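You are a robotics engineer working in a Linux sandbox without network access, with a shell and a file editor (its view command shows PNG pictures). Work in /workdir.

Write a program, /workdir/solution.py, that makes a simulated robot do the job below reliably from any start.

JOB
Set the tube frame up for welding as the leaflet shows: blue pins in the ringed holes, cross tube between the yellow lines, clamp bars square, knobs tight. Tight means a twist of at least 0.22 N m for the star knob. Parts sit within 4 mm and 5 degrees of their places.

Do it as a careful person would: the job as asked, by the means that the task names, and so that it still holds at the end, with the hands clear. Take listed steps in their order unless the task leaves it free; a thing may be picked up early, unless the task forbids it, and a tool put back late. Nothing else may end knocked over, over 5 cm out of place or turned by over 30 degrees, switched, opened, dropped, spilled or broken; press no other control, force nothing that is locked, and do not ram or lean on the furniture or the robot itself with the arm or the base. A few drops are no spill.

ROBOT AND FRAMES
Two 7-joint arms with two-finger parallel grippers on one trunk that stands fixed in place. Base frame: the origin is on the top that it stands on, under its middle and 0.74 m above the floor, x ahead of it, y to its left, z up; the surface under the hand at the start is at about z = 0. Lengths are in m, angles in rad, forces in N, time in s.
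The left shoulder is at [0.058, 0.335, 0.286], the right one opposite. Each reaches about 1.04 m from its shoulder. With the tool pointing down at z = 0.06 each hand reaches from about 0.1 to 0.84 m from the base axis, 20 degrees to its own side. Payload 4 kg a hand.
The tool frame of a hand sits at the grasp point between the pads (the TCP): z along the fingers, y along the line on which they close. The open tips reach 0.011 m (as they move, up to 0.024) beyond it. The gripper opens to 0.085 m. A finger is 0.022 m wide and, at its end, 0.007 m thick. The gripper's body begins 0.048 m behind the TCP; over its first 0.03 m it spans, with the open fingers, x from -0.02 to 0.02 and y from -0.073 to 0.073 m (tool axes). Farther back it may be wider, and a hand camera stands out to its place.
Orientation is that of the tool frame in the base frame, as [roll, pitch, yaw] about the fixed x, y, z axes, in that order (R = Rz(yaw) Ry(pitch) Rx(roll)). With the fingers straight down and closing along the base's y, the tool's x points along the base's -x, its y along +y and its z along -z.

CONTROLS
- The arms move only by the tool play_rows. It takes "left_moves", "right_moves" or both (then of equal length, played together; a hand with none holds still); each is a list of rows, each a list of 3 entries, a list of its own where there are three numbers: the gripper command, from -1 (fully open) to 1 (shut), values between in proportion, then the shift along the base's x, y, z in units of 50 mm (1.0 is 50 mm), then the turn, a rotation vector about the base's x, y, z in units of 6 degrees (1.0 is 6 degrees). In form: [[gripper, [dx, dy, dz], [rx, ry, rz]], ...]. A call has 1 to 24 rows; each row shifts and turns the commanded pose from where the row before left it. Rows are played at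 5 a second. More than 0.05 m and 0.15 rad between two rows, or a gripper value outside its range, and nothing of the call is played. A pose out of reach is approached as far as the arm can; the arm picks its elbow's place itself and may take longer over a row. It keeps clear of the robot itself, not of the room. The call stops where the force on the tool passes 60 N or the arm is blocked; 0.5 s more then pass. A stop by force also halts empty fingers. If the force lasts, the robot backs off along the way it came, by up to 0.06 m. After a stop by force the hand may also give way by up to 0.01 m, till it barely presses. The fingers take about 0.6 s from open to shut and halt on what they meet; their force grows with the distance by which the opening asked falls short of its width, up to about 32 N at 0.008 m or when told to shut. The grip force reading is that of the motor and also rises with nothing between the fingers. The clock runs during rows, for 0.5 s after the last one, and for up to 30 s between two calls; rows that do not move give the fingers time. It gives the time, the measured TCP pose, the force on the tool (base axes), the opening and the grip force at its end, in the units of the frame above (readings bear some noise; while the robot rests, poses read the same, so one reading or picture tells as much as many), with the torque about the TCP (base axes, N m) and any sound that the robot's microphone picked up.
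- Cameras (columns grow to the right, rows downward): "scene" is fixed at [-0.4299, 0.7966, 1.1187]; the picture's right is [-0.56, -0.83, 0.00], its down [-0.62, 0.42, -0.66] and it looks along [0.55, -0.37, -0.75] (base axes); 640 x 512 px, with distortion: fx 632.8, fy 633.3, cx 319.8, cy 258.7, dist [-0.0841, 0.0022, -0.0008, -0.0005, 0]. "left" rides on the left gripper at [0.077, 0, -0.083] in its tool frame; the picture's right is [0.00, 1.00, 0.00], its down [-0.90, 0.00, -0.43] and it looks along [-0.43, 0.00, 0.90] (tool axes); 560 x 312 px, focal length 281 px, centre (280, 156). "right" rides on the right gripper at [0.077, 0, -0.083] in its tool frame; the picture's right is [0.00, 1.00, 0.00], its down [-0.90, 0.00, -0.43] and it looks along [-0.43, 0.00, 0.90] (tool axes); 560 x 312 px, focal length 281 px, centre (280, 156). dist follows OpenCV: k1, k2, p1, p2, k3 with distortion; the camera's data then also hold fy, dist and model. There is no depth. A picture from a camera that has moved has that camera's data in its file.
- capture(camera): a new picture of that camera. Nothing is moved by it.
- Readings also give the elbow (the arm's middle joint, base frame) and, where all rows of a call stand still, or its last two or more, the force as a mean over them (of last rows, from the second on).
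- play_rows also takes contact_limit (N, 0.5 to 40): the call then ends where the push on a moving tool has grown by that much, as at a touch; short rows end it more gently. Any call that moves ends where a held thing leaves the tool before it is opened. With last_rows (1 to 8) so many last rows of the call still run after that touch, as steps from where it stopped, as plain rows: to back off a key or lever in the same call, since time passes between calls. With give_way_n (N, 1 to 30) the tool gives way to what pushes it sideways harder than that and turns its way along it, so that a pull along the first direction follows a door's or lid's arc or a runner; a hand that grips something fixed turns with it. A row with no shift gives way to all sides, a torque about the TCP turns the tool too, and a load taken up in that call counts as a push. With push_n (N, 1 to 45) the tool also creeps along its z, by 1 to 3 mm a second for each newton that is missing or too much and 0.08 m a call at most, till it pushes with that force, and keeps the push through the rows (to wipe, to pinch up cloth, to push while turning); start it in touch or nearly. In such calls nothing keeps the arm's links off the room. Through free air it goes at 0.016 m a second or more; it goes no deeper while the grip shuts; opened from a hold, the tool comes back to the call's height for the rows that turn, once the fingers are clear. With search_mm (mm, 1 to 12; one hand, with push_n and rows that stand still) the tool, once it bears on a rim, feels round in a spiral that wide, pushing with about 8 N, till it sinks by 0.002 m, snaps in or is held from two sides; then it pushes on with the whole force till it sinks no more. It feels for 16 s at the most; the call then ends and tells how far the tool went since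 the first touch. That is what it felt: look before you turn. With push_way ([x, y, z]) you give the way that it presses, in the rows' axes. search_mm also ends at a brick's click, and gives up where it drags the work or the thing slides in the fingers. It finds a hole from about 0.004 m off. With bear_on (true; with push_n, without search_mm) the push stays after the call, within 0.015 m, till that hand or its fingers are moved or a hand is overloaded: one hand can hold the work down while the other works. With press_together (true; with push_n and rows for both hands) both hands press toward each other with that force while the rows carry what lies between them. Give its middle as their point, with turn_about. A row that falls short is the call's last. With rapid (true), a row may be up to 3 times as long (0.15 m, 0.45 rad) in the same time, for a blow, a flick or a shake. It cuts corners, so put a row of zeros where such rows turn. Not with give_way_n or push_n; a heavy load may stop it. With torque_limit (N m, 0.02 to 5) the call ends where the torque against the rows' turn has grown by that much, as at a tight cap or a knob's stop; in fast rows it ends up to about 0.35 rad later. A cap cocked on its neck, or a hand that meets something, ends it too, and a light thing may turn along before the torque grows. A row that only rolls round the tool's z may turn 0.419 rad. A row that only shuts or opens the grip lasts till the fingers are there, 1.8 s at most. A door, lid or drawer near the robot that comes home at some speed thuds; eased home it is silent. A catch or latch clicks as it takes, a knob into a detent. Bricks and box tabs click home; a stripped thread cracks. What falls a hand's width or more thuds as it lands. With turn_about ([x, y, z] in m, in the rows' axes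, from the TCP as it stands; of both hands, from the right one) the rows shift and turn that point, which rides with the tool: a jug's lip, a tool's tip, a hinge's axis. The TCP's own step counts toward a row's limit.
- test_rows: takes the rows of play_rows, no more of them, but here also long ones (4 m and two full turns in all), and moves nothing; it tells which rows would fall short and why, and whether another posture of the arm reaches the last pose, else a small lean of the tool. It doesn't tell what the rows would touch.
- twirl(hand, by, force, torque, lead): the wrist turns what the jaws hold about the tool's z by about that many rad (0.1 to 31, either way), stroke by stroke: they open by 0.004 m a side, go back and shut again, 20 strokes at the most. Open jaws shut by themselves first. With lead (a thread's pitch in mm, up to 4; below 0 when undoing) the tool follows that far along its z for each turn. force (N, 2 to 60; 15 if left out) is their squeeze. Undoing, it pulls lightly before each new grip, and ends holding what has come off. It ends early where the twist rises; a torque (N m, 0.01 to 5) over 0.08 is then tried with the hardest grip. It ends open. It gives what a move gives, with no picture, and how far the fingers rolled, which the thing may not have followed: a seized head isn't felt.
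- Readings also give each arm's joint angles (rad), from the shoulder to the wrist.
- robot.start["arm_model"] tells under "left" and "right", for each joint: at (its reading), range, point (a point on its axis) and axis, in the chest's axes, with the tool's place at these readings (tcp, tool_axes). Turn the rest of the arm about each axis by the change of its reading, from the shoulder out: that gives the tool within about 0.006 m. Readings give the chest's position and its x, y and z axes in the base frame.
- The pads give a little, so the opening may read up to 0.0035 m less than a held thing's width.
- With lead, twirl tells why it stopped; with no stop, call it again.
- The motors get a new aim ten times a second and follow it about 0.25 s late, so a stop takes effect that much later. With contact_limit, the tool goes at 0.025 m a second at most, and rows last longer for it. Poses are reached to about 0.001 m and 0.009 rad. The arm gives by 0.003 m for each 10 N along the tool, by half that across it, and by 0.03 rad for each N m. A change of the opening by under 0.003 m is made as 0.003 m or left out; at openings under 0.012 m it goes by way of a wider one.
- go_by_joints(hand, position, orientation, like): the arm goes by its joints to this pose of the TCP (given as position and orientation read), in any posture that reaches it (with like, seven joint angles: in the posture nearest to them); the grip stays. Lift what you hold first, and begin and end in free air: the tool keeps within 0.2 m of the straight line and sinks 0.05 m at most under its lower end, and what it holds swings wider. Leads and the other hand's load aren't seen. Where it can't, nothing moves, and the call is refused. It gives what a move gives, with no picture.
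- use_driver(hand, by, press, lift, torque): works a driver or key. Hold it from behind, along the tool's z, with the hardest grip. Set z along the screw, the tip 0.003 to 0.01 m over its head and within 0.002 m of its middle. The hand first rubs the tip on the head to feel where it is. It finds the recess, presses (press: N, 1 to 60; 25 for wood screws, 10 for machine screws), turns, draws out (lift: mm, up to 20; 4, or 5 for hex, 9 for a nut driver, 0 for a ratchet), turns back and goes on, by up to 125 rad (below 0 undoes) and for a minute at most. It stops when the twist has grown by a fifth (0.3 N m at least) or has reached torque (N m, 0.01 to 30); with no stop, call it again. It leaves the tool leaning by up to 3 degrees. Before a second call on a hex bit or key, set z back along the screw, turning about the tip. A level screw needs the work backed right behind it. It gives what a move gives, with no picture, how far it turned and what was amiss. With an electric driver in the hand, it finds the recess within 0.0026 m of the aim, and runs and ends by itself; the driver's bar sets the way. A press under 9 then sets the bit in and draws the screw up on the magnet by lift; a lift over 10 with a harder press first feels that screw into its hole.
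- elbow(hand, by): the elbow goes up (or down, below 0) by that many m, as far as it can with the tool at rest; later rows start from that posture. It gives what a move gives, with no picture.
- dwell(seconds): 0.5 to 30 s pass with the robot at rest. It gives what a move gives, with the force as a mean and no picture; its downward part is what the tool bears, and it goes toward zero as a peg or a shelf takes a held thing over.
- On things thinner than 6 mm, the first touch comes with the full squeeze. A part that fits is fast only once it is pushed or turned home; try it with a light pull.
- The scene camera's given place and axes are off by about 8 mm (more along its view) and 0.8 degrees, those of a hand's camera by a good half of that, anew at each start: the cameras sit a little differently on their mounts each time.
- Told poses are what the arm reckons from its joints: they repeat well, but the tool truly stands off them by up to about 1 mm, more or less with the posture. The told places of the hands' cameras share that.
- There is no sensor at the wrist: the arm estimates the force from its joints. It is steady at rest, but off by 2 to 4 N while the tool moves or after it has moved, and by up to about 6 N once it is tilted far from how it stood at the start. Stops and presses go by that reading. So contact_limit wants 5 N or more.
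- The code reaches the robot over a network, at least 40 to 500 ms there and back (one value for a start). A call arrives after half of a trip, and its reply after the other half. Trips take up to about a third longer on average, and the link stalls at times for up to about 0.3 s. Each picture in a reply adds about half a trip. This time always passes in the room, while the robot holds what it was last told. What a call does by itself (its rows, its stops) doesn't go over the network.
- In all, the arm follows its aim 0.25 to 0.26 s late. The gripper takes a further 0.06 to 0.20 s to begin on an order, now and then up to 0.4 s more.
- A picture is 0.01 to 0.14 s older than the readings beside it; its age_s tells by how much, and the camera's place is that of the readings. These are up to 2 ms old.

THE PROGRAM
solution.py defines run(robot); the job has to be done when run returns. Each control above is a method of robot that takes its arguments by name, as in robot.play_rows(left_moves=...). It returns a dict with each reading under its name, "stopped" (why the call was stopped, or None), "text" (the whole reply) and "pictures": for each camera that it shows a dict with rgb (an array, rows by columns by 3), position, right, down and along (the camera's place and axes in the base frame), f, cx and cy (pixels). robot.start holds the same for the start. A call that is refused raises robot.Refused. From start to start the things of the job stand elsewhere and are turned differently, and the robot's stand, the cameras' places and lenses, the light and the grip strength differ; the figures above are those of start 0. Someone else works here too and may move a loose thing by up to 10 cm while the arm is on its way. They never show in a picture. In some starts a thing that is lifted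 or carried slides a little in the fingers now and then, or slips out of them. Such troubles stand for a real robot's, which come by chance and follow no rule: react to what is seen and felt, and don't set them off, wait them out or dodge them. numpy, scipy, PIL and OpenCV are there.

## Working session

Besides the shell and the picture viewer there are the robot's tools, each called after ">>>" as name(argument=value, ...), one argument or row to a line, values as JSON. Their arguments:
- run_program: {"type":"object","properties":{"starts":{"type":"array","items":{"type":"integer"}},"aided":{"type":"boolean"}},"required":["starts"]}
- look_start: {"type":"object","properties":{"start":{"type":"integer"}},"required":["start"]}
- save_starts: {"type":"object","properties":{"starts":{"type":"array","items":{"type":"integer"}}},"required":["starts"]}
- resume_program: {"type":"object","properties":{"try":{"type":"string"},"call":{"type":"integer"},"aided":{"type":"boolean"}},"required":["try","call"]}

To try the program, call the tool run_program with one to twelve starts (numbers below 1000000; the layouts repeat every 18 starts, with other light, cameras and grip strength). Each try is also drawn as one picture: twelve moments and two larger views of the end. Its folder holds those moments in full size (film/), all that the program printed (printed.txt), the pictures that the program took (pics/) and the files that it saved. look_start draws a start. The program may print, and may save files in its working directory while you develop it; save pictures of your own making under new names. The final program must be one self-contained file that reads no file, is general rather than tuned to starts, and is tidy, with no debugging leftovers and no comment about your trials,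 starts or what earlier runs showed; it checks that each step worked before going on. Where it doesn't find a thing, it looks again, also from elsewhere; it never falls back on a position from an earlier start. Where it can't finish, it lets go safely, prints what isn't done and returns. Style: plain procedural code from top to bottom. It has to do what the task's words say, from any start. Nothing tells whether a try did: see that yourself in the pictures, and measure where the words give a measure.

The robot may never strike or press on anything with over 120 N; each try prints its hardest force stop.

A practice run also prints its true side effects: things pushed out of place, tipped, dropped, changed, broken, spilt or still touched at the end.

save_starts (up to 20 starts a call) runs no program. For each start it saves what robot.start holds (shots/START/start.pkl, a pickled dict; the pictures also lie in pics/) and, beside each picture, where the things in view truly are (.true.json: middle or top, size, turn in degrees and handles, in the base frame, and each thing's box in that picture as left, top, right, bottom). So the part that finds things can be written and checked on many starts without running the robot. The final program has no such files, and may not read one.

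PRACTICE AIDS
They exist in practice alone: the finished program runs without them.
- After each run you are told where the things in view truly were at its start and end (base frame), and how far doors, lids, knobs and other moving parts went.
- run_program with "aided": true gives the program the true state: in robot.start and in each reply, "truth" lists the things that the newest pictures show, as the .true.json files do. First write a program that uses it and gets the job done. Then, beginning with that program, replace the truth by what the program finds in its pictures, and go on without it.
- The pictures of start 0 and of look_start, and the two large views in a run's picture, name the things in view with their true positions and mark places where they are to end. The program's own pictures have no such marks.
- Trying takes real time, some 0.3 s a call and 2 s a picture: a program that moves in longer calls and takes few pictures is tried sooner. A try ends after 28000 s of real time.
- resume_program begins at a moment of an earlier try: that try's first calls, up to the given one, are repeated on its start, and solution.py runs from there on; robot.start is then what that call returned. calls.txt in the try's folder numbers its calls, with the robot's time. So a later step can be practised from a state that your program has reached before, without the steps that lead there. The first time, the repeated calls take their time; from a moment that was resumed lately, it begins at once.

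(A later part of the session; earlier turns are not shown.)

```bash
cd /workdir && grep -n "^\[2[3-9][0-9] \|^\[3[0-2][0-9] \|NUDGED\|survey leaflet" runs/042_start94/printed.txt | cut -c1-250 | head -60; sed -n 250,270p runs/042_start94/calls.txt | cut -c1-200
```

```text
10:[110 182s p23] survey leaflet [ 0.5879 -0.0839 -2.5742  0.21    0.0965  0.167   0.      1.732 ]
57:[232 354s p39]   again pin at [ 0.1054 -0.1593  0.033 ] yaw -2.2 up 1.000 q1.00 s1.00 sure | err [-0.6 -0.3  0. ] mm tilt 0 yaw -164.0
58:[237 360s p39]   picked gap 0.0248 held [0.0004 0.     0.0189]
59:[241 365s p40]   in hand [0. 0. 0.] turn [0. 0. 0.] NOT SEEN pin at [0.2335 0.0294 0.1167] yaw -170.0 up 1.000 q0.00 s0.00 | err [ 0.5 -0.6 -0.3] mm tilt 0 yaw -132.0
60:[248 376s p40]   lowered [-0.4  0.3 -0.  -3.9  4.   4.6] [1.3, 0.0, 9.2]
61:[251 379s p41]   check OK [0.9 1.1 0.  0. ] pin at [0.2313 0.03   0.047 ] yaw -149.7 up 1.000 q1.00 s1.00 sure | err [-0.7  0.  -0. ] mm tilt 0 yaw -132.0
62:[251 379s p41] MOVE long tube (0, 0.0775) left cost 0.30 pick [ 0.7279  0.3357  0.0278  2.1681 -0.      0.    ] put [ 0.3797  0.0314  0.0638 -2.5743 -0.      0.    ] play 0.016 direct cpu 0.0
63:[255 385s p42]   again long tube at [0.7417 0.3149 0.01  ] yaw 124.2 up 1.000 q1.00 s1.00 sure | err [-0.3 -1.1 -0. ] mm tilt 0 yaw -56.0
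64:[262 394s p42]   picked gap 0.0201 held [0.0244 0.     0.0183]
65:[265 396s p42]    NUDGED leaflet [0.583, -0.082, 0.133] [0.569, -0.102, 0.133] play_rows [0.3797, 0.031, 0.1336] [0.3668, -0.6446, 0.3502]
66:[267 402s p43]   in hand [0. 0. 0.] turn [0. 0. 0.] NOT SEEN long tube at [0.4011 0.0444 0.1151] yaw -147.5 up 1.000 q0.00 s0.00 | err [-65.9 -41.6  36.1] mm tilt 19 yaw 32.0
67:[275 415s p43]   lowered [-0.1 -0.1  2.4 -0.3 -5.  -1.6] [0.2, 0.1, 1.7]
68:[276 416s p43]   slid [ 0.1 -0.2  2.2  4.7 -4.  -1.6] [-1.0, 2.0, 0.6]
69:[289 437s p46]   check BAD [0.1 0.8 2.3 4.9] long tube at [0.4013 0.0442 0.0483] yaw -147.2 up 1.000 q0.39 s0.96 | err [-69.7 -45.8   2.3] mm tilt 0 yaw 33.0
70:[289 437s p46] examine long tube at [0.4013 0.0442 0.0483] yaw -147.2 up 1.000 q0.39 s0.96 | err [-69.7 -45.8   2.3] mm tilt 0 yaw 33.0
71:[298 449s p48]    -> long tube at [0.8058 0.3856 0.01  ] yaw -35.9 up 1.000 q1.00 s1.00 sure | err [-0.2 -1.4 -0. ] mm tilt 0 yaw 144.0
72:[298 449s p48]    -> long tube at [0.4705 0.0888 0.046 ] yaw -147.3 up 1.000 q1.00 s0.69 sure | err [-0.5 -1.2 -0. ] mm tilt 0 yaw 33.0
73:[298 449s p48] MOVE long tube (0, 0.0775) left cost 0.16 pick [ 0.4495  0.0753  0.0638  0.5705  0.     -0.    ] put [ 0.3797  0.0314  0.0638  0.5673 -0.      0.    ] play 0.016 direct cpu 0.0
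74:[307 467s p49]   again long tube at [0.4705 0.0887 0.046 ] yaw -147.3 up 1.000 q1.00 s0.69 sure | err [-0.5 -1.3 -0. ] mm tilt 0 yaw 33.0
75:[312 473s p49]   picked gap 0.0201 held [-0.0254  0.      0.0179]
76:[313 473s p49]    stop play_rows stopped in row 7 (left hand): the held thing left the tool; the commanded pose is now the measured one
78:[313 475s p49] recover left [ 0.4494  0.0752  0.1343  0.5676 -0.005  -0.0004] 0.0
79:[315 477s p49] search long tube
80:[321 484s p51] review
81:[327 491s p53] MOVE long tube (0, 0.0775) left cost 0.16 pick [ 0.4419  0.0839  0.0638 -2.5634  0.     -0.    ] put [ 0.3797  0.0314  0.0638 -2.5743 -0.      0.    ] play 0.016 direct cpu 0.0
164:[682 1035s p99]    NUDGED leaflet [0.569, -0.102, 0.133] [0.596, -0.131, 0.133] play_rows [0.4236, 0.146, 0.1646] [0.3666, -0.6453, 0.3502]
250 379.0 s play_rows
251 379.2 s capture
252 380.3 s play_rows
253 380.5 s test_rows
254 385.4 s play_rows
255 385.6 s capture
256 385.9 s test_rows
257 387.6 s play_rows
258 388.7 s play_rows
259 389.8 s play_rows
260 390.9 s play_rows
261 392.8 s play_rows
262 394.1 s play_rows
263 396.2 s play_rows
264 396.5 s test_rows
265 401.0 s play_rows
266 402.3 s elbow
267 402.6 s capture
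268 402.9 s test_rows
269 404.4 s play_rows
270 405.5 s play_rows
```

```bash
cd /workdir && cat src/25_parts.py && cat dev/mont.py dev/st.py
```

```text
# ---------------------------------------------------------------- the parts' shapes

def new_part(kind, at, axes):
    return SimpleNamespace(kind=kind, at=np.array(at, float), axes=np.array(axes, float), quality=0.0, shown=0.0,
                           views=[], sure=False)


def rings(*sizes, at=(0.0, 0.0, 0.0), count=20):
    return np.vstack([circle(radius, z, count) for radius, z in sizes]) + at


def bar_corners(kind):
    length, width, height = HALF[kind]
    cut = 2 * width if kind in MITRED else 0.0
    return np.array([(x * (length - cut * (y < 0)), y * width, z * height)
                     for z in (1, -1) for x, y in ((1, 1), (-1, 1), (-1, -1), (1, -1))])


# Each part as convex pieces.
PIECES = {kind: [bar_corners(kind)] for kind in TUBES + ("clamp bar",)}
PIECES["pin"] = [rings((0.0125, -0.011), (0.0125, 0.009), (0.0105, 0.011)), rings((0.008, -0.011), (0.008, -0.0255), (0.0065, -0.027))]
PIECES["knob"] = [rings((0.0115, -0.012), (0.0115, 0.012))] + [
    rings((0.0072, -0.001), (0.008, 0.0003), (0.008, 0.0107), (0.0072, 0.012), at=at, count=14) for at in circle(0.0145, count=5)]


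def corners_of(part, piece=None):
    return part.at + (np.vstack(PIECES[part.kind]) if piece is None else piece) @ part.axes.T


def spine_of(part):
    return part.at + np.linspace(-1, 1, 9)[:, None] * HALF[part.kind][0] * part.axes[:, 0]


def is_upright(part):
    return part.axes[2, 2] > 0.97


def in_pin_block(part):
    return part.kind == "pin" and is_upright(part) and abs(part.at[2] - 0.011 - PIN_BLOCK_TOP) < 0.003


def on_stud(part):
    studs = on_plate(STUDS)[:, :2]
    return np.linalg.norm(studs - part.at[:2], axis=1).min() < 0.012 and part.at[2] < PLATE_TOP + STUD_HEIGHT + 0.01


def top_face(part):
    """The corners, in order, of the side of a tube or bar that faces up most."""
    corners = PIECES[part.kind][0]
    k = 1 + np.argmax(np.abs(part.axes[2, 1:]))
    face = corners[corners[:, k] * part.axes[2, k] > 0]
    return face[np.argsort(np.arctan2(face[:, 3 - k] / HALF[part.kind][3 - k], face[:, 0]))]


def showing(part, view):
    """The pieces whose outlines can be seen, each with its tone, the nearest first. Of a shiny tube that is the top alone."""
    if part.kind in TUBES:
        return [(top_face(part), "pale")]
    facing = unit(view.at - part.at) @ part.axes[:, 2]
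    if part.kind == "pin":
        head, shank = zip(PIECES["pin"], ("blue", "any"))
        return [head] if is_upright(part) else [head, shank] if facing > -0.05 else [shank, head]
    pieces = [(piece, TONE[part.kind]) for piece in PIECES[part.kind]]
    if part.kind == "clamp bar" and is_upright(part) and not on_stud(part):
        return [(circle(0.0044, 0.005, 16), "black")] + pieces
    if part.kind == "knob" and abs(facing) > 0.45:
        return [(circle(0.004, 0.0115 * np.sign(facing), 28), "black")] + pieces
    return pieces


def hull_of(pixels):
    """The convex outline of pixels: the numbers of its corners and the outward normals of its sides."""
    order = cv2.convexHull(pixels.astype(np.float32), returnPoints=False)[:, 0]
    sides = pixels[np.roll(order, -1)] - pixels[order]
    return order, unit(sides[:, ::-1] * [1, -1])


def outside_by(corners, pixels):
    """How far pixels are outside the convex outline of corners."""
    order, normals = hull_of(corners)
    return (pixels @ normals.T - np.sum(corners[order] * normals, axis=1)).max(axis=-1)


def hiders(part, view):
    """The other known parts close to this one in the picture, as pixels of their corners and the height up to
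    which they hide its outline. In front of another tube a tube's outline doesn't show at any height."""
    own, near = project(view, corners_of(part)), []
    for other in W.parts:
        corners = corners_of(other)
        pixels = project(view, corners)
        if not same_part(part, other) and (pixels.min(axis=0) < own.max(axis=0) + 8).all() and (
                pixels.max(axis=0) > own.min(axis=0) - 8).all():
            near.append((pixels, np.inf if part.kind in TUBES and other.kind in TUBES else corners[:, 2].max()))
    return near


def same_part(part, other):
    return part.kind == other.kind and np.linalg.norm(part.at - other.at) < 0.016


def outline(part, view, hidden_by):
    """Samples along a part's outline in a view: points, pixels, outward normals, tones, and which ones show."""
    pieces = [(corners_of(part, piece), tone) for piece, tone in showing(part, view)]
    drawn = [project(view, corners) for corners, _ in pieces]
    samples = []
    for k, (corners, tone) in enumerate(pieces):
        order, normals = hull_of(drawn[k])
        after = np.roll(order, -1)
        counts = np.interp(np.linalg.norm(drawn[k][after] - drawn[k][order], axis=1), (2.5, 35, 400, 1200), (1, 14, 14, 60)).astype(int)
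        side = np.repeat(np.arange(len(order)), counts)
        share = (np.arange(len(side)) - (np.cumsum(counts) - counts)[side] + 1) / (counts[side] + 1)
        points = corners[order][side] + share[:, None] * (corners[after] - corners[order])[side]
        pixels = project(view, points)
        free = np.ones(len(points), bool)
        for j, (_, other_tone) in enumerate(pieces):
            if j < k or (j > k and other_tone == tone):
                free &= outside_by(drawn[j], pixels) > 0.7
        samples.append((points[free], pixels[free], normals[side][free], np.full(free.sum(), tone)))
    points, pixels, normals, tones = (np.concatenate(column) for column in zip(*samples))
    shown = in_view(view, pixels + 2 * normals) & unhidden(view.at[None], points)[0]
    if part.kind == "knob" and part.at[2] > PLATE_TOP + 0.025:
        shown &= (tones == "black") | (sample(view.tones["dark"], pixels + 4 * normals) < KNOB_GROUND)
    for corners, top in hidden_by:
        shown &= (points[:, 2] > top + 0.003) | (outside_by(corners, pixels) > 2.5)
    return points, pixels, normals, tones, shown


def outline_misses(part, view, hidden_by, reach):
    """For the outline's samples that show: how the pose moves them, how far off the picture's edge is,
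    and how clear that edge is; also the share of the outline that shows. A pin's shiny shank doesn't pull."""
    points, pixels, normals, tones, shown = outline(part, view, hidden_by)
    points, pixels, normals, tones = points[shown], pixels[shown], normals[shown], tones[shown]
    local = (points - view.at) @ view.axes
    pixel_size = np.linalg.norm(part.at - view.at) / view.f
    miss, clear = np.zeros((2, len(points)))
    for tone in set(tones):
        some = tones == tone
        found, slope = steepest(view.tones[tone], pixels[some], -normals[some],
                                1 if tone == "any" else np.ceil(max(2, reach / pixel_size)))
        miss[some], clear[some] = np.sum((found - pixels[some]) * normals[some], axis=1), np.clip(slope / 0.08 - 0.2, 0, 1)
    miss -= RED_BLEED * (part.kind == "clamp bar" and on_stud(part))
    push = np.column_stack([normals, -np.sum(normals * local[:, :2], axis=1) / local[:, 2]]) @ view.axes.T
    push *= (view.f / local[:, 2])[:, None]
    weight = (tones != "any") / (0.6 + 0.001 / pixel_size)
    return np.hstack([push, np.cross(points - part.at, push)]) * weight[:, None], miss * weight, clear, shown.mean()


def shows(view, points):
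    return in_view(view, project(view, points)) & unhidden(view.at[None], points)[0]


def fitted(part, views, freedom, reaches=(0.006, 0.003, 0.002), frame=np.eye(3)):
    """A copy of the part, moved to match its outline in the views.

    freedom tells how far it may be off: three shifts and three turns, along the axes of frame.
    """
    part, total = new_part(part.kind, part.at, part.axes), np.zeros(6)
    views = [view for view in views if shows(view, spine_of(part)).any()]
    hidden = [hiders(part, view) for view in views]
    stiffness, both = np.diag(1 / np.square(np.maximum(freedom, 1e-7))), np.kron(np.eye(2), frame)
    for reach in (*reaches, 0.002) if views else ():
        rows, misses, clears, shares = zip(*[outline_misses(part, view, hidden_by, reach)
                                             for view, hidden_by in zip(views, hidden)])
        rows, misses, clears, step = np.vstack(rows) @ both, np.concatenate(misses), np.concatenate(clears), np.zeros(6)
        for scale in (reach / 0.001, reach / 0.002, 0.6, 0.6):
            weight = clears / (1 + ((misses - rows @ step) / scale) ** 2) ** 2
            step = np.linalg.solve(rows.T * weight @ rows + stiffness, rows.T * weight @ misses - stiffness @ total)
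        total += step
        part.at, part.axes = part.at + frame @ step[:3], turned(frame @ step[3:]) @ part.axes
        part.quality = np.sum(clears * (np.abs(misses - rows @ step) < 1)) / max(len(misses), 12)
        part.shown, part.views = max(shares), views
    if views and part.kind == "pin" and is_upright(part):
        top = corners_of(part, circle(0.005, 0.011))
        part.quality *= max(np.mean(sample(view.tones["blue"], project(view, top)) > 0.35) for view in views)
    return part
import sys,glob,cv2,numpy as np
run=sys.argv[1]; fs=sorted(glob.glob(f'/workdir/runs/{run}/pics/*.png'),key=lambda f:(int(f.split('/')[-1].split('_')[0]),f))
cols=3
ims=[]
for a in sys.argv[2:]:
    if ':' in a:
        lo,hi=a.split(':'); sel=fs[int(lo or 0):int(hi) if hi else None]
    elif a[0]=='n': sel=[f for f in fs if int(f.split('/')[-1].split('_')[0])==int(a[1:])]
    else: sel=[fs[int(a)]]
    for f in sel:
        im=cv2.resize(cv2.imread(f),(560,312)); cv2.putText(im,f.split('/')[-1][:-4],(4,14),0,0.5,(0,255,255),1); ims.append(im)
while len(ims)%cols: ims.append(ims[0]*0)
cv2.imwrite('/workdir/view/a.png',np.vstack([np.hstack(ims[k:k+cols]) for k in range(0,len(ims),cols)]))
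from fal import *
import gzip
def state(run,n):
    r=R(); r.start=pickle.load(open('/workdir/shots/0/start.pkl','rb')); begin(r)
    d=pickle.load(gzip.open('/workdir/runs/%s/state_%d.pkl'%(run,n)))
    for k,v in d.items(): setattr(W,k,v)
def topview(c,half=0.16,size=400):
    g=np.stack(np.meshgrid(c[0]+np.linspace(half,-half,size),c[1]+np.linspace(half,-half,size),[0.0],indexing='ij'),-1)[:,:,0]
    im=np.repeat((map_value(W.heights.astype(np.float32),g)*3000).astype(np.uint8)[...,None],3,2); im[over_plate(g),2]=110
    for z,col in ((0.005,90),(0.06,140),(0.15,220)): im[block_distances(g+z*UP,np.array(tall_obstacles()))<0,1]=col
    for p in W.parts:
        for piece in PIECES[p.kind]:
            q=corners_of(p,piece); px=((c[:2]-q[:,:2])/half/2*size+size/2)[:,::-1]
            cv2.polylines(im,[cv2.convexHull(px.astype(np.int32))],True,(255,200,0),1)
    return im
```

```bash
cd /workdir && cat > solution.py <<'E'
def run(robot):
    s=robot.start
    for k in ('t','left_position','left_force','left_ft_torque','left_finger_gap'): print(k,s.get(k))
    r=robot.capture(camera='scene')
    for t in r.get('truth') or s.get('truth'):
        if 'long' in t['name'] or 'leaf' in t['name']: print(t['name'],t['centre'],t.get('yaw'),t.get('tilt'))
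    r=robot.dwell(seconds=0.5)
    for k in ('t','left_position','left_force','left_ft_torque','left_finger_gap'): print(k,r.get(k))
E
```

```text
(no output)
```

>>> resume_program(
  try="042_start94",
  call=263,
  aided=true,
)

```text
start 94: the program ran to its end; ended at 398 s after 2 calls; force stops 0; side effects: jig rail0 is still touched; picture: runs/043_start94/film.png
truly, at the start (base frame, m): stop pin middle [0.201, -0.069, 0.025], turned -164.0 degrees; stop pin middle [0.145, -0.085, 0.025], turned -164.0 degrees; stop pin middle [0.089, -0.102, 0.025], turned -164.0 degrees; stop pin middle [0.217, -0.127, 0.025], turned -164.0 degrees; stop pin middle [0.162, -0.143, 0.025], turned -164.0 degrees; stop pin middle [0.106, -0.159, 0.025], turned -164.0 degrees; long mitred tube middle [0.742, 0.316, 0.01], turned -56.0 degrees; short mitred tube middle [0.631, 0.274, 0.01], turned -167.0 degrees; clamp bar middle [0.001, -0.147, 0.005], turned -154.0 degrees; long mitred tube middle [0.806, 0.387, 0.01], turned 144.0 degrees; short mitred tube middle [0.649, 0.188, 0.01], turned -139.0 degrees; clamp bar middle [-0.08, -0.172, 0.005], turned -129.0 degrees; cross tube middle [0.707, 0.148, 0.01], turned -146.0 degrees; star knob middle [0.344, -0.199, 0.012], turned -120.0 degrees; star knob middle [0.187, -0.28, 0.012], turned -161.0 degrees; leaflet middle [0.583, -0.082, 0.133], turned -148.0 degrees
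truly, at the end (base frame, m): stop pin middle [0.329, -0.027, 0.039], turned -131.0 degrees; stop pin middle [0.221, 0.142, 0.039], turned -177.0 degrees; stop pin middle [0.497, 0.08, 0.039], turned -110.0 degrees; stop pin middle [0.232, 0.03, 0.039], turned -132.0 degrees; long mitred tube middle [0.784, 0.252, 0.049], turned -56.0 degrees; short mitred tube middle [0.631, 0.274, 0.01], turned -167.0 degrees; clamp bar middle [0.001, -0.147, 0.005], turned -154.0 degrees; long mitred tube middle [0.806, 0.387, 0.01], turned 144.0 degrees; short mitred tube middle [0.649, 0.188, 0.01], turned -139.0 degrees; clamp bar middle [-0.08, -0.172, 0.005], turned -129.0 degrees; cross tube middle [0.707, 0.148, 0.01], turned -146.0 degrees; star knob middle [0.344, -0.199, 0.012], turned -120.0 degrees; star knob middle [0.187, -0.28, 0.012], turned -161.0 degrees; welding wire pack middle [0.954, 0.147, 0.025], turned -152.0 degrees; welding rod pack middle [0.194, -0.41, 0.025], turned -145.0 degrees; leaflet middle [0.583, -0.082, 0.133], turned -148.0 degrees
t 396.2
left_position [0.7267, 0.3359, 0.099]
left_force [0.7, 0.1, -3.0]
left_ft_torque [0.09, 0.24, 0.37]
left_finger_gap 0.0201
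long mitred tube [0.784, 0.252, 0.049] -56.0 17
long mitred tube [0.806, 0.387, 0.01] 144.0 0
leaflet [0.583, -0.082, 0.133] -148.0 0
t 397.8
left_position [0.7267, 0.3357, 0.0987]
left_force [1.0, -0.2, -2.9]
left_ft_torque [0.2, 0.27, 0.24]
left_finger_gap 0.0201
```

```bash
cd /workdir && grep -H "NUDGED\|LEAN" runs/0[34]*/printed.txt | cut -c1-220; echo; grep -c "in hand" runs/04[12]*/printed.txt | tr '\n' ' '; echo; grep -H "NOT SEEN" runs/04[012]*/printed.txt | grep -v "SEEN pin" | cut -c1-230; echo; grep -H "no longer where\|not gripped\|met something" runs/0[1-4]*/printed.txt | cut -c1-150 | awk -F: '{print $3}' | sort | uniq -c
```

```text
runs/038_start112/printed.txt:[27 751s p3]    NUDGED leaflet [0.583, -0.082, 0.133] [0.589, -0.088, 0.133] play_rows [0.4237, 0.1502, 0.1647] [0.3669, -0.6449, 0.3497]
runs/039_start112/printed.txt:[30 751s p8]    NUDGED leaflet [0.583, -0.082, 0.133] [0.588, -0.088, 0.133] play_rows [0.345, -0.1997, 0.0992] [0.3667, -0.6454, 0.3502]
runs/041_start101/printed.txt:[204 280s p35]    NUDGED beech pin block [0.426, -0.125, 0.011] [0.425, -0.126, 0.011] play_rows [0.2593, 0.7227, 0.3495] [0.4657, -0.1776, 0.0498]
runs/041_start104/printed.txt:[501 662s p76]    NUDGED beech pin block [0.435, -0.171, 0.011] [0.433, -0.17, 0.011] play_rows [0.2599, 0.722, 0.3505] [0.5248, -0.1344, 0.0289]
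runs/042_start104/printed.txt:[456 598s p70]    NUDGED beech pin block [0.435, -0.171, 0.011] [0.433, -0.171, 0.011] play_rows [0.2596, 0.7229, 0.3498] [0.5252, -0.1328, 0.0286]
runs/042_start94/printed.txt:[265 396s p42]    NUDGED leaflet [0.583, -0.082, 0.133] [0.569, -0.102, 0.133] play_rows [0.3797, 0.031, 0.1336] [0.3668, -0.6446, 0.3502]
runs/042_start94/printed.txt:[682 1035s p99]    NUDGED leaflet [0.569, -0.102, 0.133] [0.596, -0.131, 0.133] play_rows [0.4236, 0.146, 0.1646] [0.3666, -0.6453, 0.3502]
runs/042_start98/printed.txt:[621 1212s p92]    NUDGED leaflet [0.595, -0.057, 0.133] [0.598, -0.058, 0.133] play_rows [0.3631, 0.1667, 0.2223] [0.3664, -0.6457, 0.3501]

runs/041_start101/printed.txt:15 runs/041_start102/printed.txt:15 runs/041_start103/printed.txt:18 runs/041_start104/printed.txt:15 runs/041_start105/printed.txt:15 runs/041_start106/printed.txt:15 runs/041_start107/printed.txt:16 runs/041_start112/printed.txt:15 runs/041_start116/printed.txt:16 runs/041_start90/printed.txt:16 runs/042_start103/printed.txt:17 runs/042_start104/printed.txt:15 runs/042_start110/printed.txt:15 runs/042_start74/printed.txt:15 runs/042_start93/printed.txt:15 runs/042_start94/printed.txt:16 runs/042_start96/printed.txt:15 runs/042_start97/printed.txt:15 runs/042_start98/printed.txt:16 runs/042_start99/printed.txt:15 
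runs/041_start101/printed.txt:[463 639s p70]   in hand [0. 0. 0.] turn [0. 0. 0.] NOT SEEN short tube at [0.3263 0.2804 0.1162] yaw 7.0 up 1.000 q0.00 s0.00 | err [0.3 0.4 0.2] mm tilt 0 yaw -173.0
runs/041_start104/printed.txt:[374 500s p58]   in hand [0. 0. 0.] turn [0. 0. 0.] NOT SEEN short tube at [0.3272 0.2628 0.1168] yaw 5.5 up 1.000 q0.00 s0.00 | err [ 0.2 -0.2 -0.2] mm tilt 1 yaw -175.0
runs/041_start105/printed.txt:[356 533s p57]   in hand [0. 0. 0.] turn [0. 0. 0.] NOT SEEN short tube at [0.3471 0.3197 0.1145] yaw 10.2 up 1.000 q0.00 s0.00 | err [ 0.1 -0.3  0.5] mm tilt 0 yaw -170.0
runs/041_start107/printed.txt:[351 574s p53]   in hand [0. 0. 0.] turn [0. 0. 0.] NOT SEEN long tube at [0.2737 0.1737 0.1146] yaw 83.7 up 1.000 q0.00 s0.00 | err [-0.3  0.7 -0.4] mm tilt 1 yaw -96.0
runs/041_start107/printed.txt:[411 671s p60]   in hand [0. 0. 0.] turn [0. 0. 0.] NOT SEEN short tube at [0.3651 0.2917 0.1158] yaw -6.2 up 1.000 q0.00 s0.00 | err [ 0.1 -0.3 -0.2] mm tilt 0 yaw 174.0
runs/041_start112/printed.txt:[437 650s p66]   in hand [0. 0. 0.] turn [0. 0. 0.] NOT SEEN clamp bar at [0.2968 0.0703 0.1314] yaw -57.6 up 1.000 q0.00 s0.00 | err [-6.2 10.3 32.4] mm tilt 38 yaw -148.0
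runs/041_start90/printed.txt:[420 598s p65]   in hand [0. 0. 0.] turn [0. 0. 0.] NOT SEEN short tube at [0.3013 0.3042 0.1163] yaw 11.9 up 1.000 q0.00 s0.00 | err [-0.7  0.2  0.3] mm tilt 0 yaw -168.0
runs/042_start74/printed.txt:[303 458s p50]   in hand [0. 0. 0.] turn [0. 0. 0.] NOT SEEN short tube at [0.3046 0.0671 0.116 ] yaw 124.6 up 1.000 q0.00 s0.00 | err [ 0.6 -0.9  3. ] mm tilt 4 yaw -56.0
runs/042_start93/printed.txt:[387 508s p59]   in hand [0. 0. 0.] turn [0. 0. 0.] NOT SEEN short tube at [0.3196 0.3091 0.116 ] yaw 7.2 up 1.000 q0.00 s0.00 | err [-0.4  0.1  0. ] mm tilt 0 yaw -173.0
runs/042_start94/printed.txt:[267 402s p43]   in hand [0. 0. 0.] turn [0. 0. 0.] NOT SEEN long tube at [0.4011 0.0444 0.1151] yaw -147.5 up 1.000 q0.00 s0.00 | err [-65.9 -41.6  36.1] mm tilt 19 yaw 32.0

      6 
      1  the clamp bar is no longer where it was.
      3  the clamp bar was not gripped.
      7  the cross tube is no longer where it was.
      3  the cross tube was not gripped.
      1  the fingers met something beside the clamp bar.
      1  the fingers met something beside the cross tube.
      4  the fingers met something beside the knob.
      2  the fingers met something beside the long tube.
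     18  the fingers met something beside the pin.
      4  the fingers met something beside the short tube.
      4  the knob is no longer where it was.
     24  the knob was not gripped.
      4  the long tube was not gripped.
     12  the pin is no longer where it was.
     10  the pin was not gripped.
      4  the short tube is no longer where it was.
      5  the short tube was not gripped.
```

```bash
cd /workdir && grep -n "^\[6[0-4][0-9] \|survey leaflet\|calibrated" runs/042_start98/printed.txt | cut -c1-250; grep "^6[12][0-9] " runs/042_start98/joints.txt | cut -c1-200; ls runs/042_start98 | tr '\n' ' '
```

```text
1:[29 32s p8] calibrated right [ 0.3771  0.1332 -2.2957] [ 0.0007 -0.0027  0.0015 -0.0102 -0.0018 -0.0078]
2:[77 102s p19] calibrated left [ 0.3775  0.1328 -2.2977] [-0.0038 -0.0012 -0.0018  0.0013  0.0029  0.0086]
3:[89 121s p22] survey leaflet [ 0.5996 -0.0551 -2.3306  0.21    0.0965  0.167   0.      1.732 ]
145:[601 1013s p90]   picked gap 0.042 held [-0.0004  0.0014  0.0178]
146:[606 1020s p91]   in hand [-0.1 -0.1  0.4] turn [-0.   0.1  0. ]  knob at [0.3269 0.0766 0.1461] yaw 93.5 up 1.000 q0.00 s0.00 | err [0.9 0.6 0.1] mm tilt 1 yaw -123.0
147:[613 1028s p91]   lowered [ 0.6 -0.2 -2.1  0.   4.1 -1.4] [-0.2, -1.8, 4.3]
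148:[614 1028s p91]    text twirl fingers rolled: 14.992 strokes: 6
149:[615 1091s p91]    text twirl fingers rolled: 14.835 strokes: 6
150:[616 1156s p91]    stop twirl the twist at the wrist rose to the torque asked for
151:[616 1156s p91]    text twirl fingers rolled: 7.854 strokes: 5 stopped: the twist at the wrist rose to the torque asked for
152:[616 1210s p91]   screwed [0.3276 0.0765 0.0995 0.8006 0.014  0.0206]
153:[619 1212s p92]   check OK [0.1 0.1 0.  0. ] knob at [0.3278 0.0768 0.078 ] yaw -142.0 up 1.000 q1.00 s0.63 sure | err [ 0.8  0.8 -0. ] mm tilt 0 yaw -142.0
154:[619 1212s p92] review
155:[621 1212s p92]    NUDGED leaflet [0.595, -0.057, 0.133] [0.598, -0.058, 0.133] play_rows [0.3631, 0.1667, 0.2223] [0.3664, -0.6457, 0.3501]
156:[635 1234s p95] END cpu 24
610 play_rows 1024 L [0.916, 0.412, 0.218, 2.053, -0.14, 0.688, -0.667] [0.3276, 0.0783, 0.1182] R [-0.365, 0.332, 0.639, 1.37, -0.194, 1.501, -1.126] [0.3663, -0.6458, 0.3502]
611 play_rows 1025 L [0.916, 0.412, 0.218, 2.053, -0.14, 0.688, -0.667] [0.3276, 0.0783, 0.1181] R [-0.365, 0.332, 0.639, 1.37, -0.194, 1.501, -1.126] [0.3663, -0.6458, 0.3502]
612 play_rows 1026 L [0.916, 0.412, 0.218, 2.053, -0.14, 0.688, -0.667] [0.3276, 0.0783, 0.1181] R [-0.365, 0.332, 0.639, 1.37, -0.194, 1.501, -1.126] [0.3663, -0.6458, 0.3502]
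613 play_rows 1028 L [0.904, 0.449, 0.208, 2.059, -0.152, 0.653, -0.653] [0.3287, 0.0779, 0.1032] R [-0.365, 0.332, 0.639, 1.37, -0.194, 1.501, -1.126] [0.3663, -0.6458, 0.3502]
614 twirl 1091 L [0.316, 0.55, -0.618, 2.018, 0.473, 0.74, 1.15] [0.3291, 0.0754, 0.1023] R [-0.365, 0.332, 0.639, 1.37, -0.194, 1.501, -1.126] [0.3663, -0.6458, 0.3502]
615 twirl 1156 L [-0.002, 0.853, -1.223, 2.019, 0.958, 1.042, 2.943] [0.3262, 0.0764, 0.0999] R [-0.365, 0.332, 0.639, 1.37, -0.194, 1.501, -1.126] [0.3663, -0.6458, 0.3502]
616 twirl 1210 L [0.302, 0.564, -0.648, 2.025, 0.513, 0.744, 1.068] [0.3276, 0.0765, 0.0995] R [-0.365, 0.332, 0.639, 1.37, -0.194, 1.501, -1.126] [0.3663, -0.6458, 0.3502]
617 play_rows 1211 L [0.302, 0.564, -0.648, 2.025, 0.513, 0.744, 1.068] [0.3276, 0.0765, 0.0995] R [-0.365, 0.332, 0.639, 1.37, -0.194, 1.501, -1.126] [0.3663, -0.6458, 0.3502]
618 play_rows 1212 L [0.209, 0.438, -0.752, 1.93, 0.38, 0.941, 1.189] [0.3279, 0.0768, 0.1698] R [-0.365, 0.332, 0.639, 1.37, -0.194, 1.501, -1.126] [0.3664, -0.6457, 0.3501]
621 play_rows 1217 L [-0.168, 0.133, -0.583, 2.065, -0.093, 0.822, 0.831] [0.3631, 0.1667, 0.2223] R [-0.365, 0.332, 0.639, 1.37, -0.194, 1.501, -1.126] [0.3664, -0.6457, 0.3501]
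622 elbow 1218 L [-0.168, 0.133, -0.583, 2.065, -0.093, 0.822, 0.831] [0.3632, 0.1667, 0.2222] R [-0.365, 0.332, 0.639, 1.37, -0.194, 1.501, -1.126] [0.3663, -0.6458, 0.3502]
625 play_rows 1222 L [0.293, 0.113, -0.469, 2.073, 0.246, 0.838, -0.909] [0.3412, 0.1326, 0.2224] R [-0.365, 0.332, 0.639, 1.37, -0.194, 1.501, -1.126] [0.3663, -0.6458, 0.3502]
626 elbow 1223 L [0.293, 0.115, -0.469, 2.073, 0.246, 0.838, -0.908] [0.3413, 0.1326, 0.2224] R [-0.365, 0.332, 0.639, 1.37, -0.194, 1.501, -1.126] [0.3663, -0.6458, 0.3502]
629 play_rows 1225 L [0.417, 0.073, -0.461, 2.374, 0.363, 0.677, -1.55] [0.2632, 0.1831, 0.1627] R [-0.365, 0.332, 0.639, 1.37, -0.194, 1.501, -1.126] [0.3664, -0.6457, 0.3501]
calls.txt film film.png joints.txt keys.txt pics printed.txt solution.py state_117.pkl state_142.pkl state_164.pkl state_176.pkl state_183.pkl state_192.pkl state_211.pkl state_232.pkl state_254.pkl state_278.pkl state_303.pkl state_327.pkl state_343.pkl state_375.pkl state_403.pkl state_428.pkl state_434.pkl state_475.pkl state_504.pkl state_514.pkl state_523.pkl state_557.pkl state_579.pkl state_586.pkl state_89.pkl 
```

```bash
cd /workdir && sed -n 112,146p runs/042_start98/printed.txt | cut -c1-230; grep "^5[5-9][0-9] \|^60[0-9] " runs/042_start98/joints.txt | cut -c1-200
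```

```text
[469 642s p73]   in hand [-0.3  0.3  0.3] turn [-0.  0. -0.]  clamp bar at [0.4261 0.189  0.1311] yaw 138.5 up 1.000 q0.00 s0.00 | err [ 0.1 -0.   0.1] mm tilt 0 yaw 49.0
[472 649s p73]   lowered [ 0.1 -0.1  0.2  2.7  1.2 -5.7] [0.3, -2.4, 4.0]
[475 652s p74]   check OK [0.6 0.5 0.  7.9] clamp bar at [0.427  0.1886 0.061 ] yaw -41.1 up 1.000 q1.00 s0.66 sure | err [-0.  -1.4  0. ] mm tilt 0 yaw 49.0
[475 652s p74] MOVE clamp bar [0.075 0.   ] right cost 1.10 pick [ 0.0393 -0.1655  0.0279 -0.7764  0.4     0.    ] put [ 0.3204  0.0832  0.0839 -0.7249  0.4     0.    ] play 0.016 direct cpu 0.2
[484 669s p75]   again clamp bar at [ 0.047  -0.1727  0.005 ] yaw 135.1 up 1.000 q0.95 s1.00 sure | err [-1.   0.3  0. ] mm tilt 0 yaw -135.0
[492 678s p75]   picked gap 0.028 held [0.0006 0.     0.0248]
[496 684s p76]   in hand [0.  0.  0.4] turn [0.  0.2 0. ]  clamp bar at [0.3276 0.0772 0.13  ] yaw -41.6 up 1.000 q0.00 s0.00 | err [-0.4  0.2 -0. ] mm tilt 0 yaw -132.0
[501 693s p76]   lowered [ 0.6  0.2 -0.4 -0.6 -0.  -1.7] [0.2, -2.9, 1.8]
[504 696s p77]   check OK [0.8 0.2 0.  2.6] clamp bar at [0.3269 0.0778 0.061 ] yaw -41.7 up 1.000 q1.00 s0.66 sure | err [-1.1  0.8  0. ] mm tilt 0 yaw -132.0
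[504 696s p77] examine knob at [ 0.4024 -0.2265  0.0087] yaw 2.7 up 0.998 q0.96 s1.00 | err [-0.6  2.5 -3.3] mm tilt 0 yaw -142.0
[514 714s p79]    -> knob at [ 0.2636 -0.1582  0.012 ] yaw 77.1 up 1.000 q1.00 s1.00 sure | err [-0.4  1.8 -0. ] mm tilt 0 yaw -139.0
[514 714s p79]    -> knob at [ 0.4031 -0.2284  0.012 ] yaw 1.8 up 1.000 q0.99 s1.00 sure | err [ 0.1  0.6 -0. ] mm tilt 0 yaw -142.0
[514 714s p79] review
[523 725s p82] MOVE knob [-0.075  0.   ] left cost 0.11 pick [ 0.2642 -0.1594  0.0289 -2.7392  0.      0.    ] put [ 0.4287  0.1884  0.0949 -1.905  -0.      0.    ] play 0.016 direct cpu 0.4
[534 745s p83]   again knob at [ 0.2649 -0.1594  0.012 ] yaw 77.1 up 1.000 q1.00 s1.00 sure | err [ 0.9  0.6 -0. ] mm tilt 0 yaw -139.0
[540 753s p83]   picked gap 0.042 held [-0.0001 -0.0014  0.0168]
[544 759s p84]   in hand [-0.   0.1  1.3] turn [0.  0.1 0. ]  knob at [0.4273 0.1893 0.147 ] yaw -19.2 up 1.000 q0.00 s0.00 | err [ 0.3  0.3 -1. ] mm tilt 0 yaw -91.0
[551 767s p84]   lowered [ 0.3 -0.7 -2.7  7.9 -4.1 -3.8] [2.0, -1.0, 0.6]
[552 767s p84]    text twirl fingers rolled: 14.992 strokes: 6
[553 830s p84]    text twirl fingers rolled: 14.992 strokes: 6
[554 894s p84]    stop twirl the twist at the wrist rose to the torque asked for
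[554 894s p84]    text twirl fingers rolled: 7.487 strokes: 5 stopped: the twist at the wrist rose to the torque asked for
[554 947s p84]   screwed [ 0.4281  0.1892  0.0976  2.0316  0.017  -0.0226]
[557 950s p85]   check OK [0.  0.2 0.  0. ] knob at [0.4275 0.1888 0.078 ] yaw -108.9 up 1.000 q1.00 s0.57 sure | err [ 0.5  0.8 -0. ] mm tilt 0 yaw -108.0
[557 950s p85] MOVE knob [0.075 0.   ] left cost 0.72 pick [ 0.4045 -0.2284  0.0307  0.0313  0.2    -0.    ] put [ 0.3091 -0.1263  0.0307  0.      0.2     0.    ] play 0.016 DETOUR cpu 3.0
[565 964s p86]   again knob at [ 0.4033 -0.2284  0.012 ] yaw 1.4 up 1.000 q0.99 s1.00 sure | err [ 0.3  0.6 -0. ] mm tilt 0 yaw -142.0
[570 971s p86]   picked gap 0.0432 held [0.0051 0.     0.018 ]
[574 975s p87]   in hand [-0.1 -0.1  0.9] turn [-0.   0.1 -0. ]  knob at [ 0.3077 -0.1259  0.0812] yaw 0.4 up 1.000 q0.00 s0.00 | err [ 0.7  1.1 -0.8] mm tilt 1 yaw -142.0
[577 980s p87]   lowered [-0.1 -0.5 -0.6 -0.2  1.9  0.8] [0.7, 0.7, 6.4]
[579 983s p87] examine knob at [ 0.3077 -0.1268  0.0114] yaw -0.0 up 1.000 q0.00 s0.00 | err [ 1.7  0.2 -0.6] mm tilt 0 yaw -143.0
[586 990s p89]    -> knob at [ 0.3071 -0.1268  0.012 ] yaw 1.2 up 1.000 q1.00 s1.00 sure | err [ 1.1  0.2 -0. ] mm tilt 0 yaw -143.0
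[586 990s p89] MOVE knob [0.075 0.   ] left cost 0.01 pick [ 0.3075 -0.1254  0.0289  2.8491  0.     -0.    ] put [ 0.3276  0.0782  0.0949 -3.0831 -0.      0.    ] play 0.016 direct cpu 0.3
[593 1004s p90]   again knob at [ 0.3073 -0.1268  0.012 ] yaw 1.2 up 1.000 q1.00 s1.00 sure | err [ 1.3  0.2 -0. ] mm tilt 0 yaw -143.0
[601 1013s p90]   picked gap 0.042 held [-0.0004  0.0014  0.0178]
[606 1020s p91]   in hand [-0.1 -0.1  0.4] turn [-0.   0.1  0. ]  knob at [0.3269 0.0766 0.1461] yaw 93.5 up 1.000 q0.00 s0.00 | err [0.9 0.6 0.1] mm tilt 1 yaw -123.0
550 play_rows 765 L [0.569, 0.466, 0.29, 1.963, -0.204, 0.742, -1.384] [0.4292, 0.1883, 0.1179] R [-0.365, 0.332, 0.639, 1.37, -0.194, 1.501, -1.126] [0.3663, -0.6458, 0.3502]
551 play_rows 767 L [0.578, 0.499, 0.29, 1.979, -0.209, 0.696, -1.395] [0.4289, 0.1879, 0.1024] R [-0.363, 0.332, 0.639, 1.37, -0.194, 1.501, -1.126] [0.3663, -0.6458, 0.3502]
552 twirl 830 L [0.119, 0.531, -0.36, 1.957, 0.295, 0.719, 0.545] [0.4267, 0.1881, 0.1019] R [-0.365, 0.332, 0.639, 1.37, -0.194, 1.501, -1.126] [0.3663, -0.6458, 0.3502]
553 twirl 894 L [-0.265, 0.735, -0.986, 1.962, 0.827, 0.913, 2.484] [0.4287, 0.1905, 0.0992] R [-0.365, 0.332, 0.639, 1.37, -0.194, 1.501, -1.126] [0.3663, -0.6458, 0.3502]
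554 twirl 947 L [0.166, 0.524, -0.304, 1.977, 0.286, 0.681, 0.456] [0.4281, 0.1892, 0.0976] R [-0.365, 0.332, 0.639, 1.37, -0.194, 1.501, -1.126] [0.3663, -0.6458, 0.3502]
555 play_rows 948 L [0.166, 0.524, -0.304, 1.977, 0.286, 0.681, 0.456] [0.428, 0.1892, 0.0976] R [-0.365, 0.332, 0.639, 1.37, -0.194, 1.501, -1.126] [0.3663, -0.6458, 0.3502]
556 play_rows 950 L [0.12, 0.396, -0.356, 1.887, 0.211, 0.89, 0.525] [0.428, 0.1888, 0.168] R [-0.365, 0.332, 0.639, 1.37, -0.194, 1.501, -1.126] [0.3663, -0.6458, 0.3502]
558 play_rows 954 L [0.12, 0.398, -0.356, 1.887, 0.211, 0.89, 0.525] [0.428, 0.1887, 0.1678] R [-0.365, 0.332, 0.639, 1.37, -0.194, 1.501, -1.126] [0.3663, -0.6458, 0.3502]
560 play_rows 958 L [0.363, 0.501, -0.6, 1.892, 0.506, 0.911, 1.018] [0.3652, 0.071, 0.1461] R [-0.365, 0.332, 0.639, 1.37, -0.194, 1.501, -1.126] [0.3662, -0.6459, 0.3502]
561 elbow 959 L [0.468, 0.466, -0.447, 1.897, 0.414, 0.878, 1.105] [0.3652, 0.0714, 0.1464] R [-0.365, 0.332, 0.639, 1.37, -0.194, 1.501, -1.126] [0.3663, -0.6458, 0.3502]
563 play_rows 963 L [0.887, 1.005, -0.52, 1.037, 0.679, 1.175, 1.665] [0.4044, -0.2283, 0.101] R [-0.365, 0.332, 0.639, 1.37, -0.194, 1.501, -1.126] [0.3663, -0.6459, 0.3502]
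564 elbow 964 L [1.021, 0.955, -0.185, 1.045, 0.375, 1.094, 1.82] [0.4046, -0.2287, 0.1007] R [-0.365, 0.332, 0.639, 1.37, -0.194, 1.501, -1.126] [0.3663, -0.6458, 0.3502]
567 play_rows 966 L [1.03, 1.011, -0.154, 1.089, 0.374, 0.991, 1.812] [0.4051, -0.2277, 0.0515] R [-0.365, 0.332, 0.639, 1.37, -0.194, 1.501, -1.126] [0.3663, -0.6458, 0.3502]
568 play_rows 967 L [1.031, 1.011, -0.155, 1.087, 0.374, 0.991, 1.81] [0.4045, -0.2286, 0.052] R [-0.365, 0.332, 0.639, 1.37, -0.194, 1.501, -1.126] [0.3663, -0.6458, 0.3502]
569 play_rows 969 L [1.038, 1.042, -0.145, 1.094, 0.386, 0.96, 1.794] [0.4046, -0.2278, 0.0306] R [-0.365, 0.332, 0.639, 1.37, -0.194, 1.501, -1.126] [0.3663, -0.6458, 0.3502]
570 play_rows 971 L [1.038, 1.042, -0.147, 1.096, 0.387, 0.958, 1.799] [0.4046, -0.228, 0.0307] R [-0.365, 0.332, 0.639, 1.37, -0.194, 1.501, -1.126] [0.3663, -0.6458, 0.3502]
571 play_rows 973 L [1.028, 0.953, -0.175, 1.045, 0.374, 1.096, 1.836] [0.4046, -0.228, 0.1014] R [-0.365, 0.332, 0.639, 1.37, -0.194, 1.501, -1.126] [0.3664, -0.6457, 0.3502]
573 play_rows 975 L [1.08, 0.681, -0.154, 1.632, 0.396, 0.806, 1.665] [0.3089, -0.1258, 0.1007] R [-0.365, 0.332, 0.639, 1.37, -0.194, 1.501, -1.126] [0.3663, -0.6457, 0.3501]
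576 play_rows 977 L [1.103, 0.775, -0.12, 1.677, 0.449, 0.665, 1.604] [0.3087, -0.1265, 0.0435] R [-0.365, 0.332, 0.639, 1.37, -0.194, 1.501, -1.126] [0.3663, -0.6458, 0.3502]
577 play_rows 980 L [1.112, 0.798, -0.112, 1.681, 0.461, 0.639, 1.588] [0.3087, -0.1267, 0.0309] R [-0.365, 0.332, 0.639, 1.37, -0.194, 1.501, -1.126] [0.3663, -0.6458, 0.3502]
578 play_rows 981 L [1.108, 0.798, -0.113, 1.682, 0.461, 0.637, 1.588] [0.3086, -0.1265, 0.0308] R [-0.365, 0.332, 0.639, 1.37, -0.194, 1.501, -1.126] [0.3663, -0.6458, 0.3502]
579 play_rows 983 L [1.068, 0.682, -0.175, 1.639, 0.422, 0.796, 1.649] [0.3092, -0.1266, 0.099] R [-0.365, 0.332, 0.639, 1.37, -0.194, 1.501, -1.126] [0.3664, -0.6457, 0.3502]
581 play_rows 985 L [0.672, 0.817, -0.337, 1.422, 0.056, 0.986, 1.803] [0.3587, -0.1101, 0.0919] R [-0.365, 0.332, 0.639, 1.37, -0.194, 1.501, -1.126] [0.3664, -0.6457, 0.3502]
584 play_rows 989 L [0.763, 0.646, -0.545, 1.59, 0.449, 0.934, 2.47] [0.3012, -0.1261, 0.1509] R [-0.365, 0.332, 0.639, 1.37, -0.194, 1.501, -1.126] [0.3663, -0.6458, 0.3502]
585 elbow 990 L [0.829, 0.621, -0.429, 1.593, 0.358, 0.908, 2.541] [0.3014, -0.126, 0.1508] R [-0.365, 0.332, 0.639, 1.37, -0.194, 1.501, -1.126] [0.3663, -0.6458, 0.3502]
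587 play_rows 992 L [0.829, 0.621, -0.429, 1.593, 0.358, 0.909, 2.541] [0.3014, -0.126, 0.1507] R [-0.365, 0.332, 0.639, 1.37, -0.194, 1.501, -1.126] [0.3663, -0.6458, 0.3502]
589 play_rows 997 L [1.134, 0.642, 0.08, 1.574, -0.009, 0.955, 0.998] [0.3014, -0.1021, 0.1241] R [-0.365, 0.332, 0.639, 1.37, -0.194, 1.501, -1.126] [0.3664, -0.6457, 0.3502]
591 play_rows 1002 L [1.379, 0.749, 0.517, 1.553, -0.422, 0.955, -0.435] [0.3075, -0.1251, 0.0985] R [-0.365, 0.332, 0.639, 1.37, -0.194, 1.501, -1.126] [0.3664, -0.6457, 0.3502]
592 elbow 1004 L [1.321, 0.731, 0.417, 1.552, -0.342, 0.932, -0.499] [0.3077, -0.1251, 0.0987] R [-0.365, 0.332, 0.639, 1.37, -0.194, 1.501, -1.126] [0.3663, -0.6458, 0.3502]
595 play_rows 1006 L [1.3, 0.805, 0.382, 1.585, -0.372, 0.827, -0.476] [0.3072, -0.1253, 0.0517] R [-0.365, 0.332, 0.639, 1.37, -0.194, 1.501, -1.126] [0.3663, -0.6458, 0.3502]
596 play_rows 1007 L [1.3, 0.803, 0.382, 1.585, -0.372, 0.827, -0.476] [0.3073, -0.1254, 0.052] R [-0.365, 0.332, 0.639, 1.37, -0.194, 1.501, -1.126] [0.3663, -0.6458, 0.3502]
597 play_rows 1008 L [1.302, 0.801, 0.382, 1.592, -0.372, 0.815, -0.475] [0.3079, -0.1263, 0.0517] R [-0.365, 0.332, 0.639, 1.37, -0.194, 1.501, -1.126] [0.3663, -0.6458, 0.3502]
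598 play_rows 1009 L [1.299, 0.803, 0.38, 1.587, -0.372, 0.827, -0.475] [0.3082, -0.1249, 0.0519] R [-0.365, 0.332, 0.639, 1.37, -0.194, 1.501, -1.126] [0.3663, -0.6458, 0.3502]
599 play_rows 1010 L [1.3, 0.803, 0.38, 1.585, -0.372, 0.827, -0.476] [0.3074, -0.1256, 0.0516] R [-0.365, 0.332, 0.639, 1.37, -0.194, 1.501, -1.126] [0.3663, -0.6458, 0.3502]
600 play_rows 1012 L [1.285, 0.838, 0.36, 1.6, -0.389, 0.771, -0.463] [0.3081, -0.1255, 0.0296] R [-0.365, 0.332, 0.639, 1.37, -0.194, 1.501, -1.126] [0.3663, -0.6458, 0.3502]
601 play_rows 1013 L [1.285, 0.838, 0.36, 1.6, -0.391, 0.771, -0.463] [0.3081, -0.1256, 0.0298] R [-0.365, 0.332, 0.639, 1.37, -0.194, 1.501, -1.126] [0.3663, -0.6458, 0.3502]
602 play_rows 1015 L [1.306, 0.724, 0.398, 1.555, -0.33, 0.927, -0.51] [0.3086, -0.1254, 0.1005] R [-0.365, 0.332, 0.639, 1.37, -0.194, 1.501, -1.126] [0.3663, -0.6457, 0.3502]
604 play_rows 1018 L [1.196, 0.356, 0.578, 1.991, -0.251, 0.871, -0.543] [0.3273, 0.078, 0.1644] R [-0.365, 0.333, 0.639, 1.37, -0.194, 1.501, -1.126] [0.3664, -0.6457, 0.3501]
605 elbow 1020 L [0.939, 0.328, 0.241, 1.983, -0.105, 0.846, -0.702] [0.3274, 0.0779, 0.1644] R [-0.365, 0.332, 0.639, 1.37, -0.194, 1.501, -1.126] [0.3663, -0.6457, 0.3502]
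608 play_rows 1022 L [0.915, 0.414, 0.218, 2.051, -0.14, 0.689, -0.667] [0.3286, 0.0783, 0.1184] R [-0.365, 0.332, 0.639, 1.37, -0.194, 1.501, -1.126] [0.3663, -0.6458, 0.3502]
609 play_rows 1023 L [0.916, 0.412, 0.218, 2.051, -0.14, 0.689, -0.668] [0.3278, 0.0776, 0.1184] R [-0.365, 0.332, 0.639, 1.37, -0.194, 1.501, -1.126] [0.3663, -0.6458, 0.3502]
```

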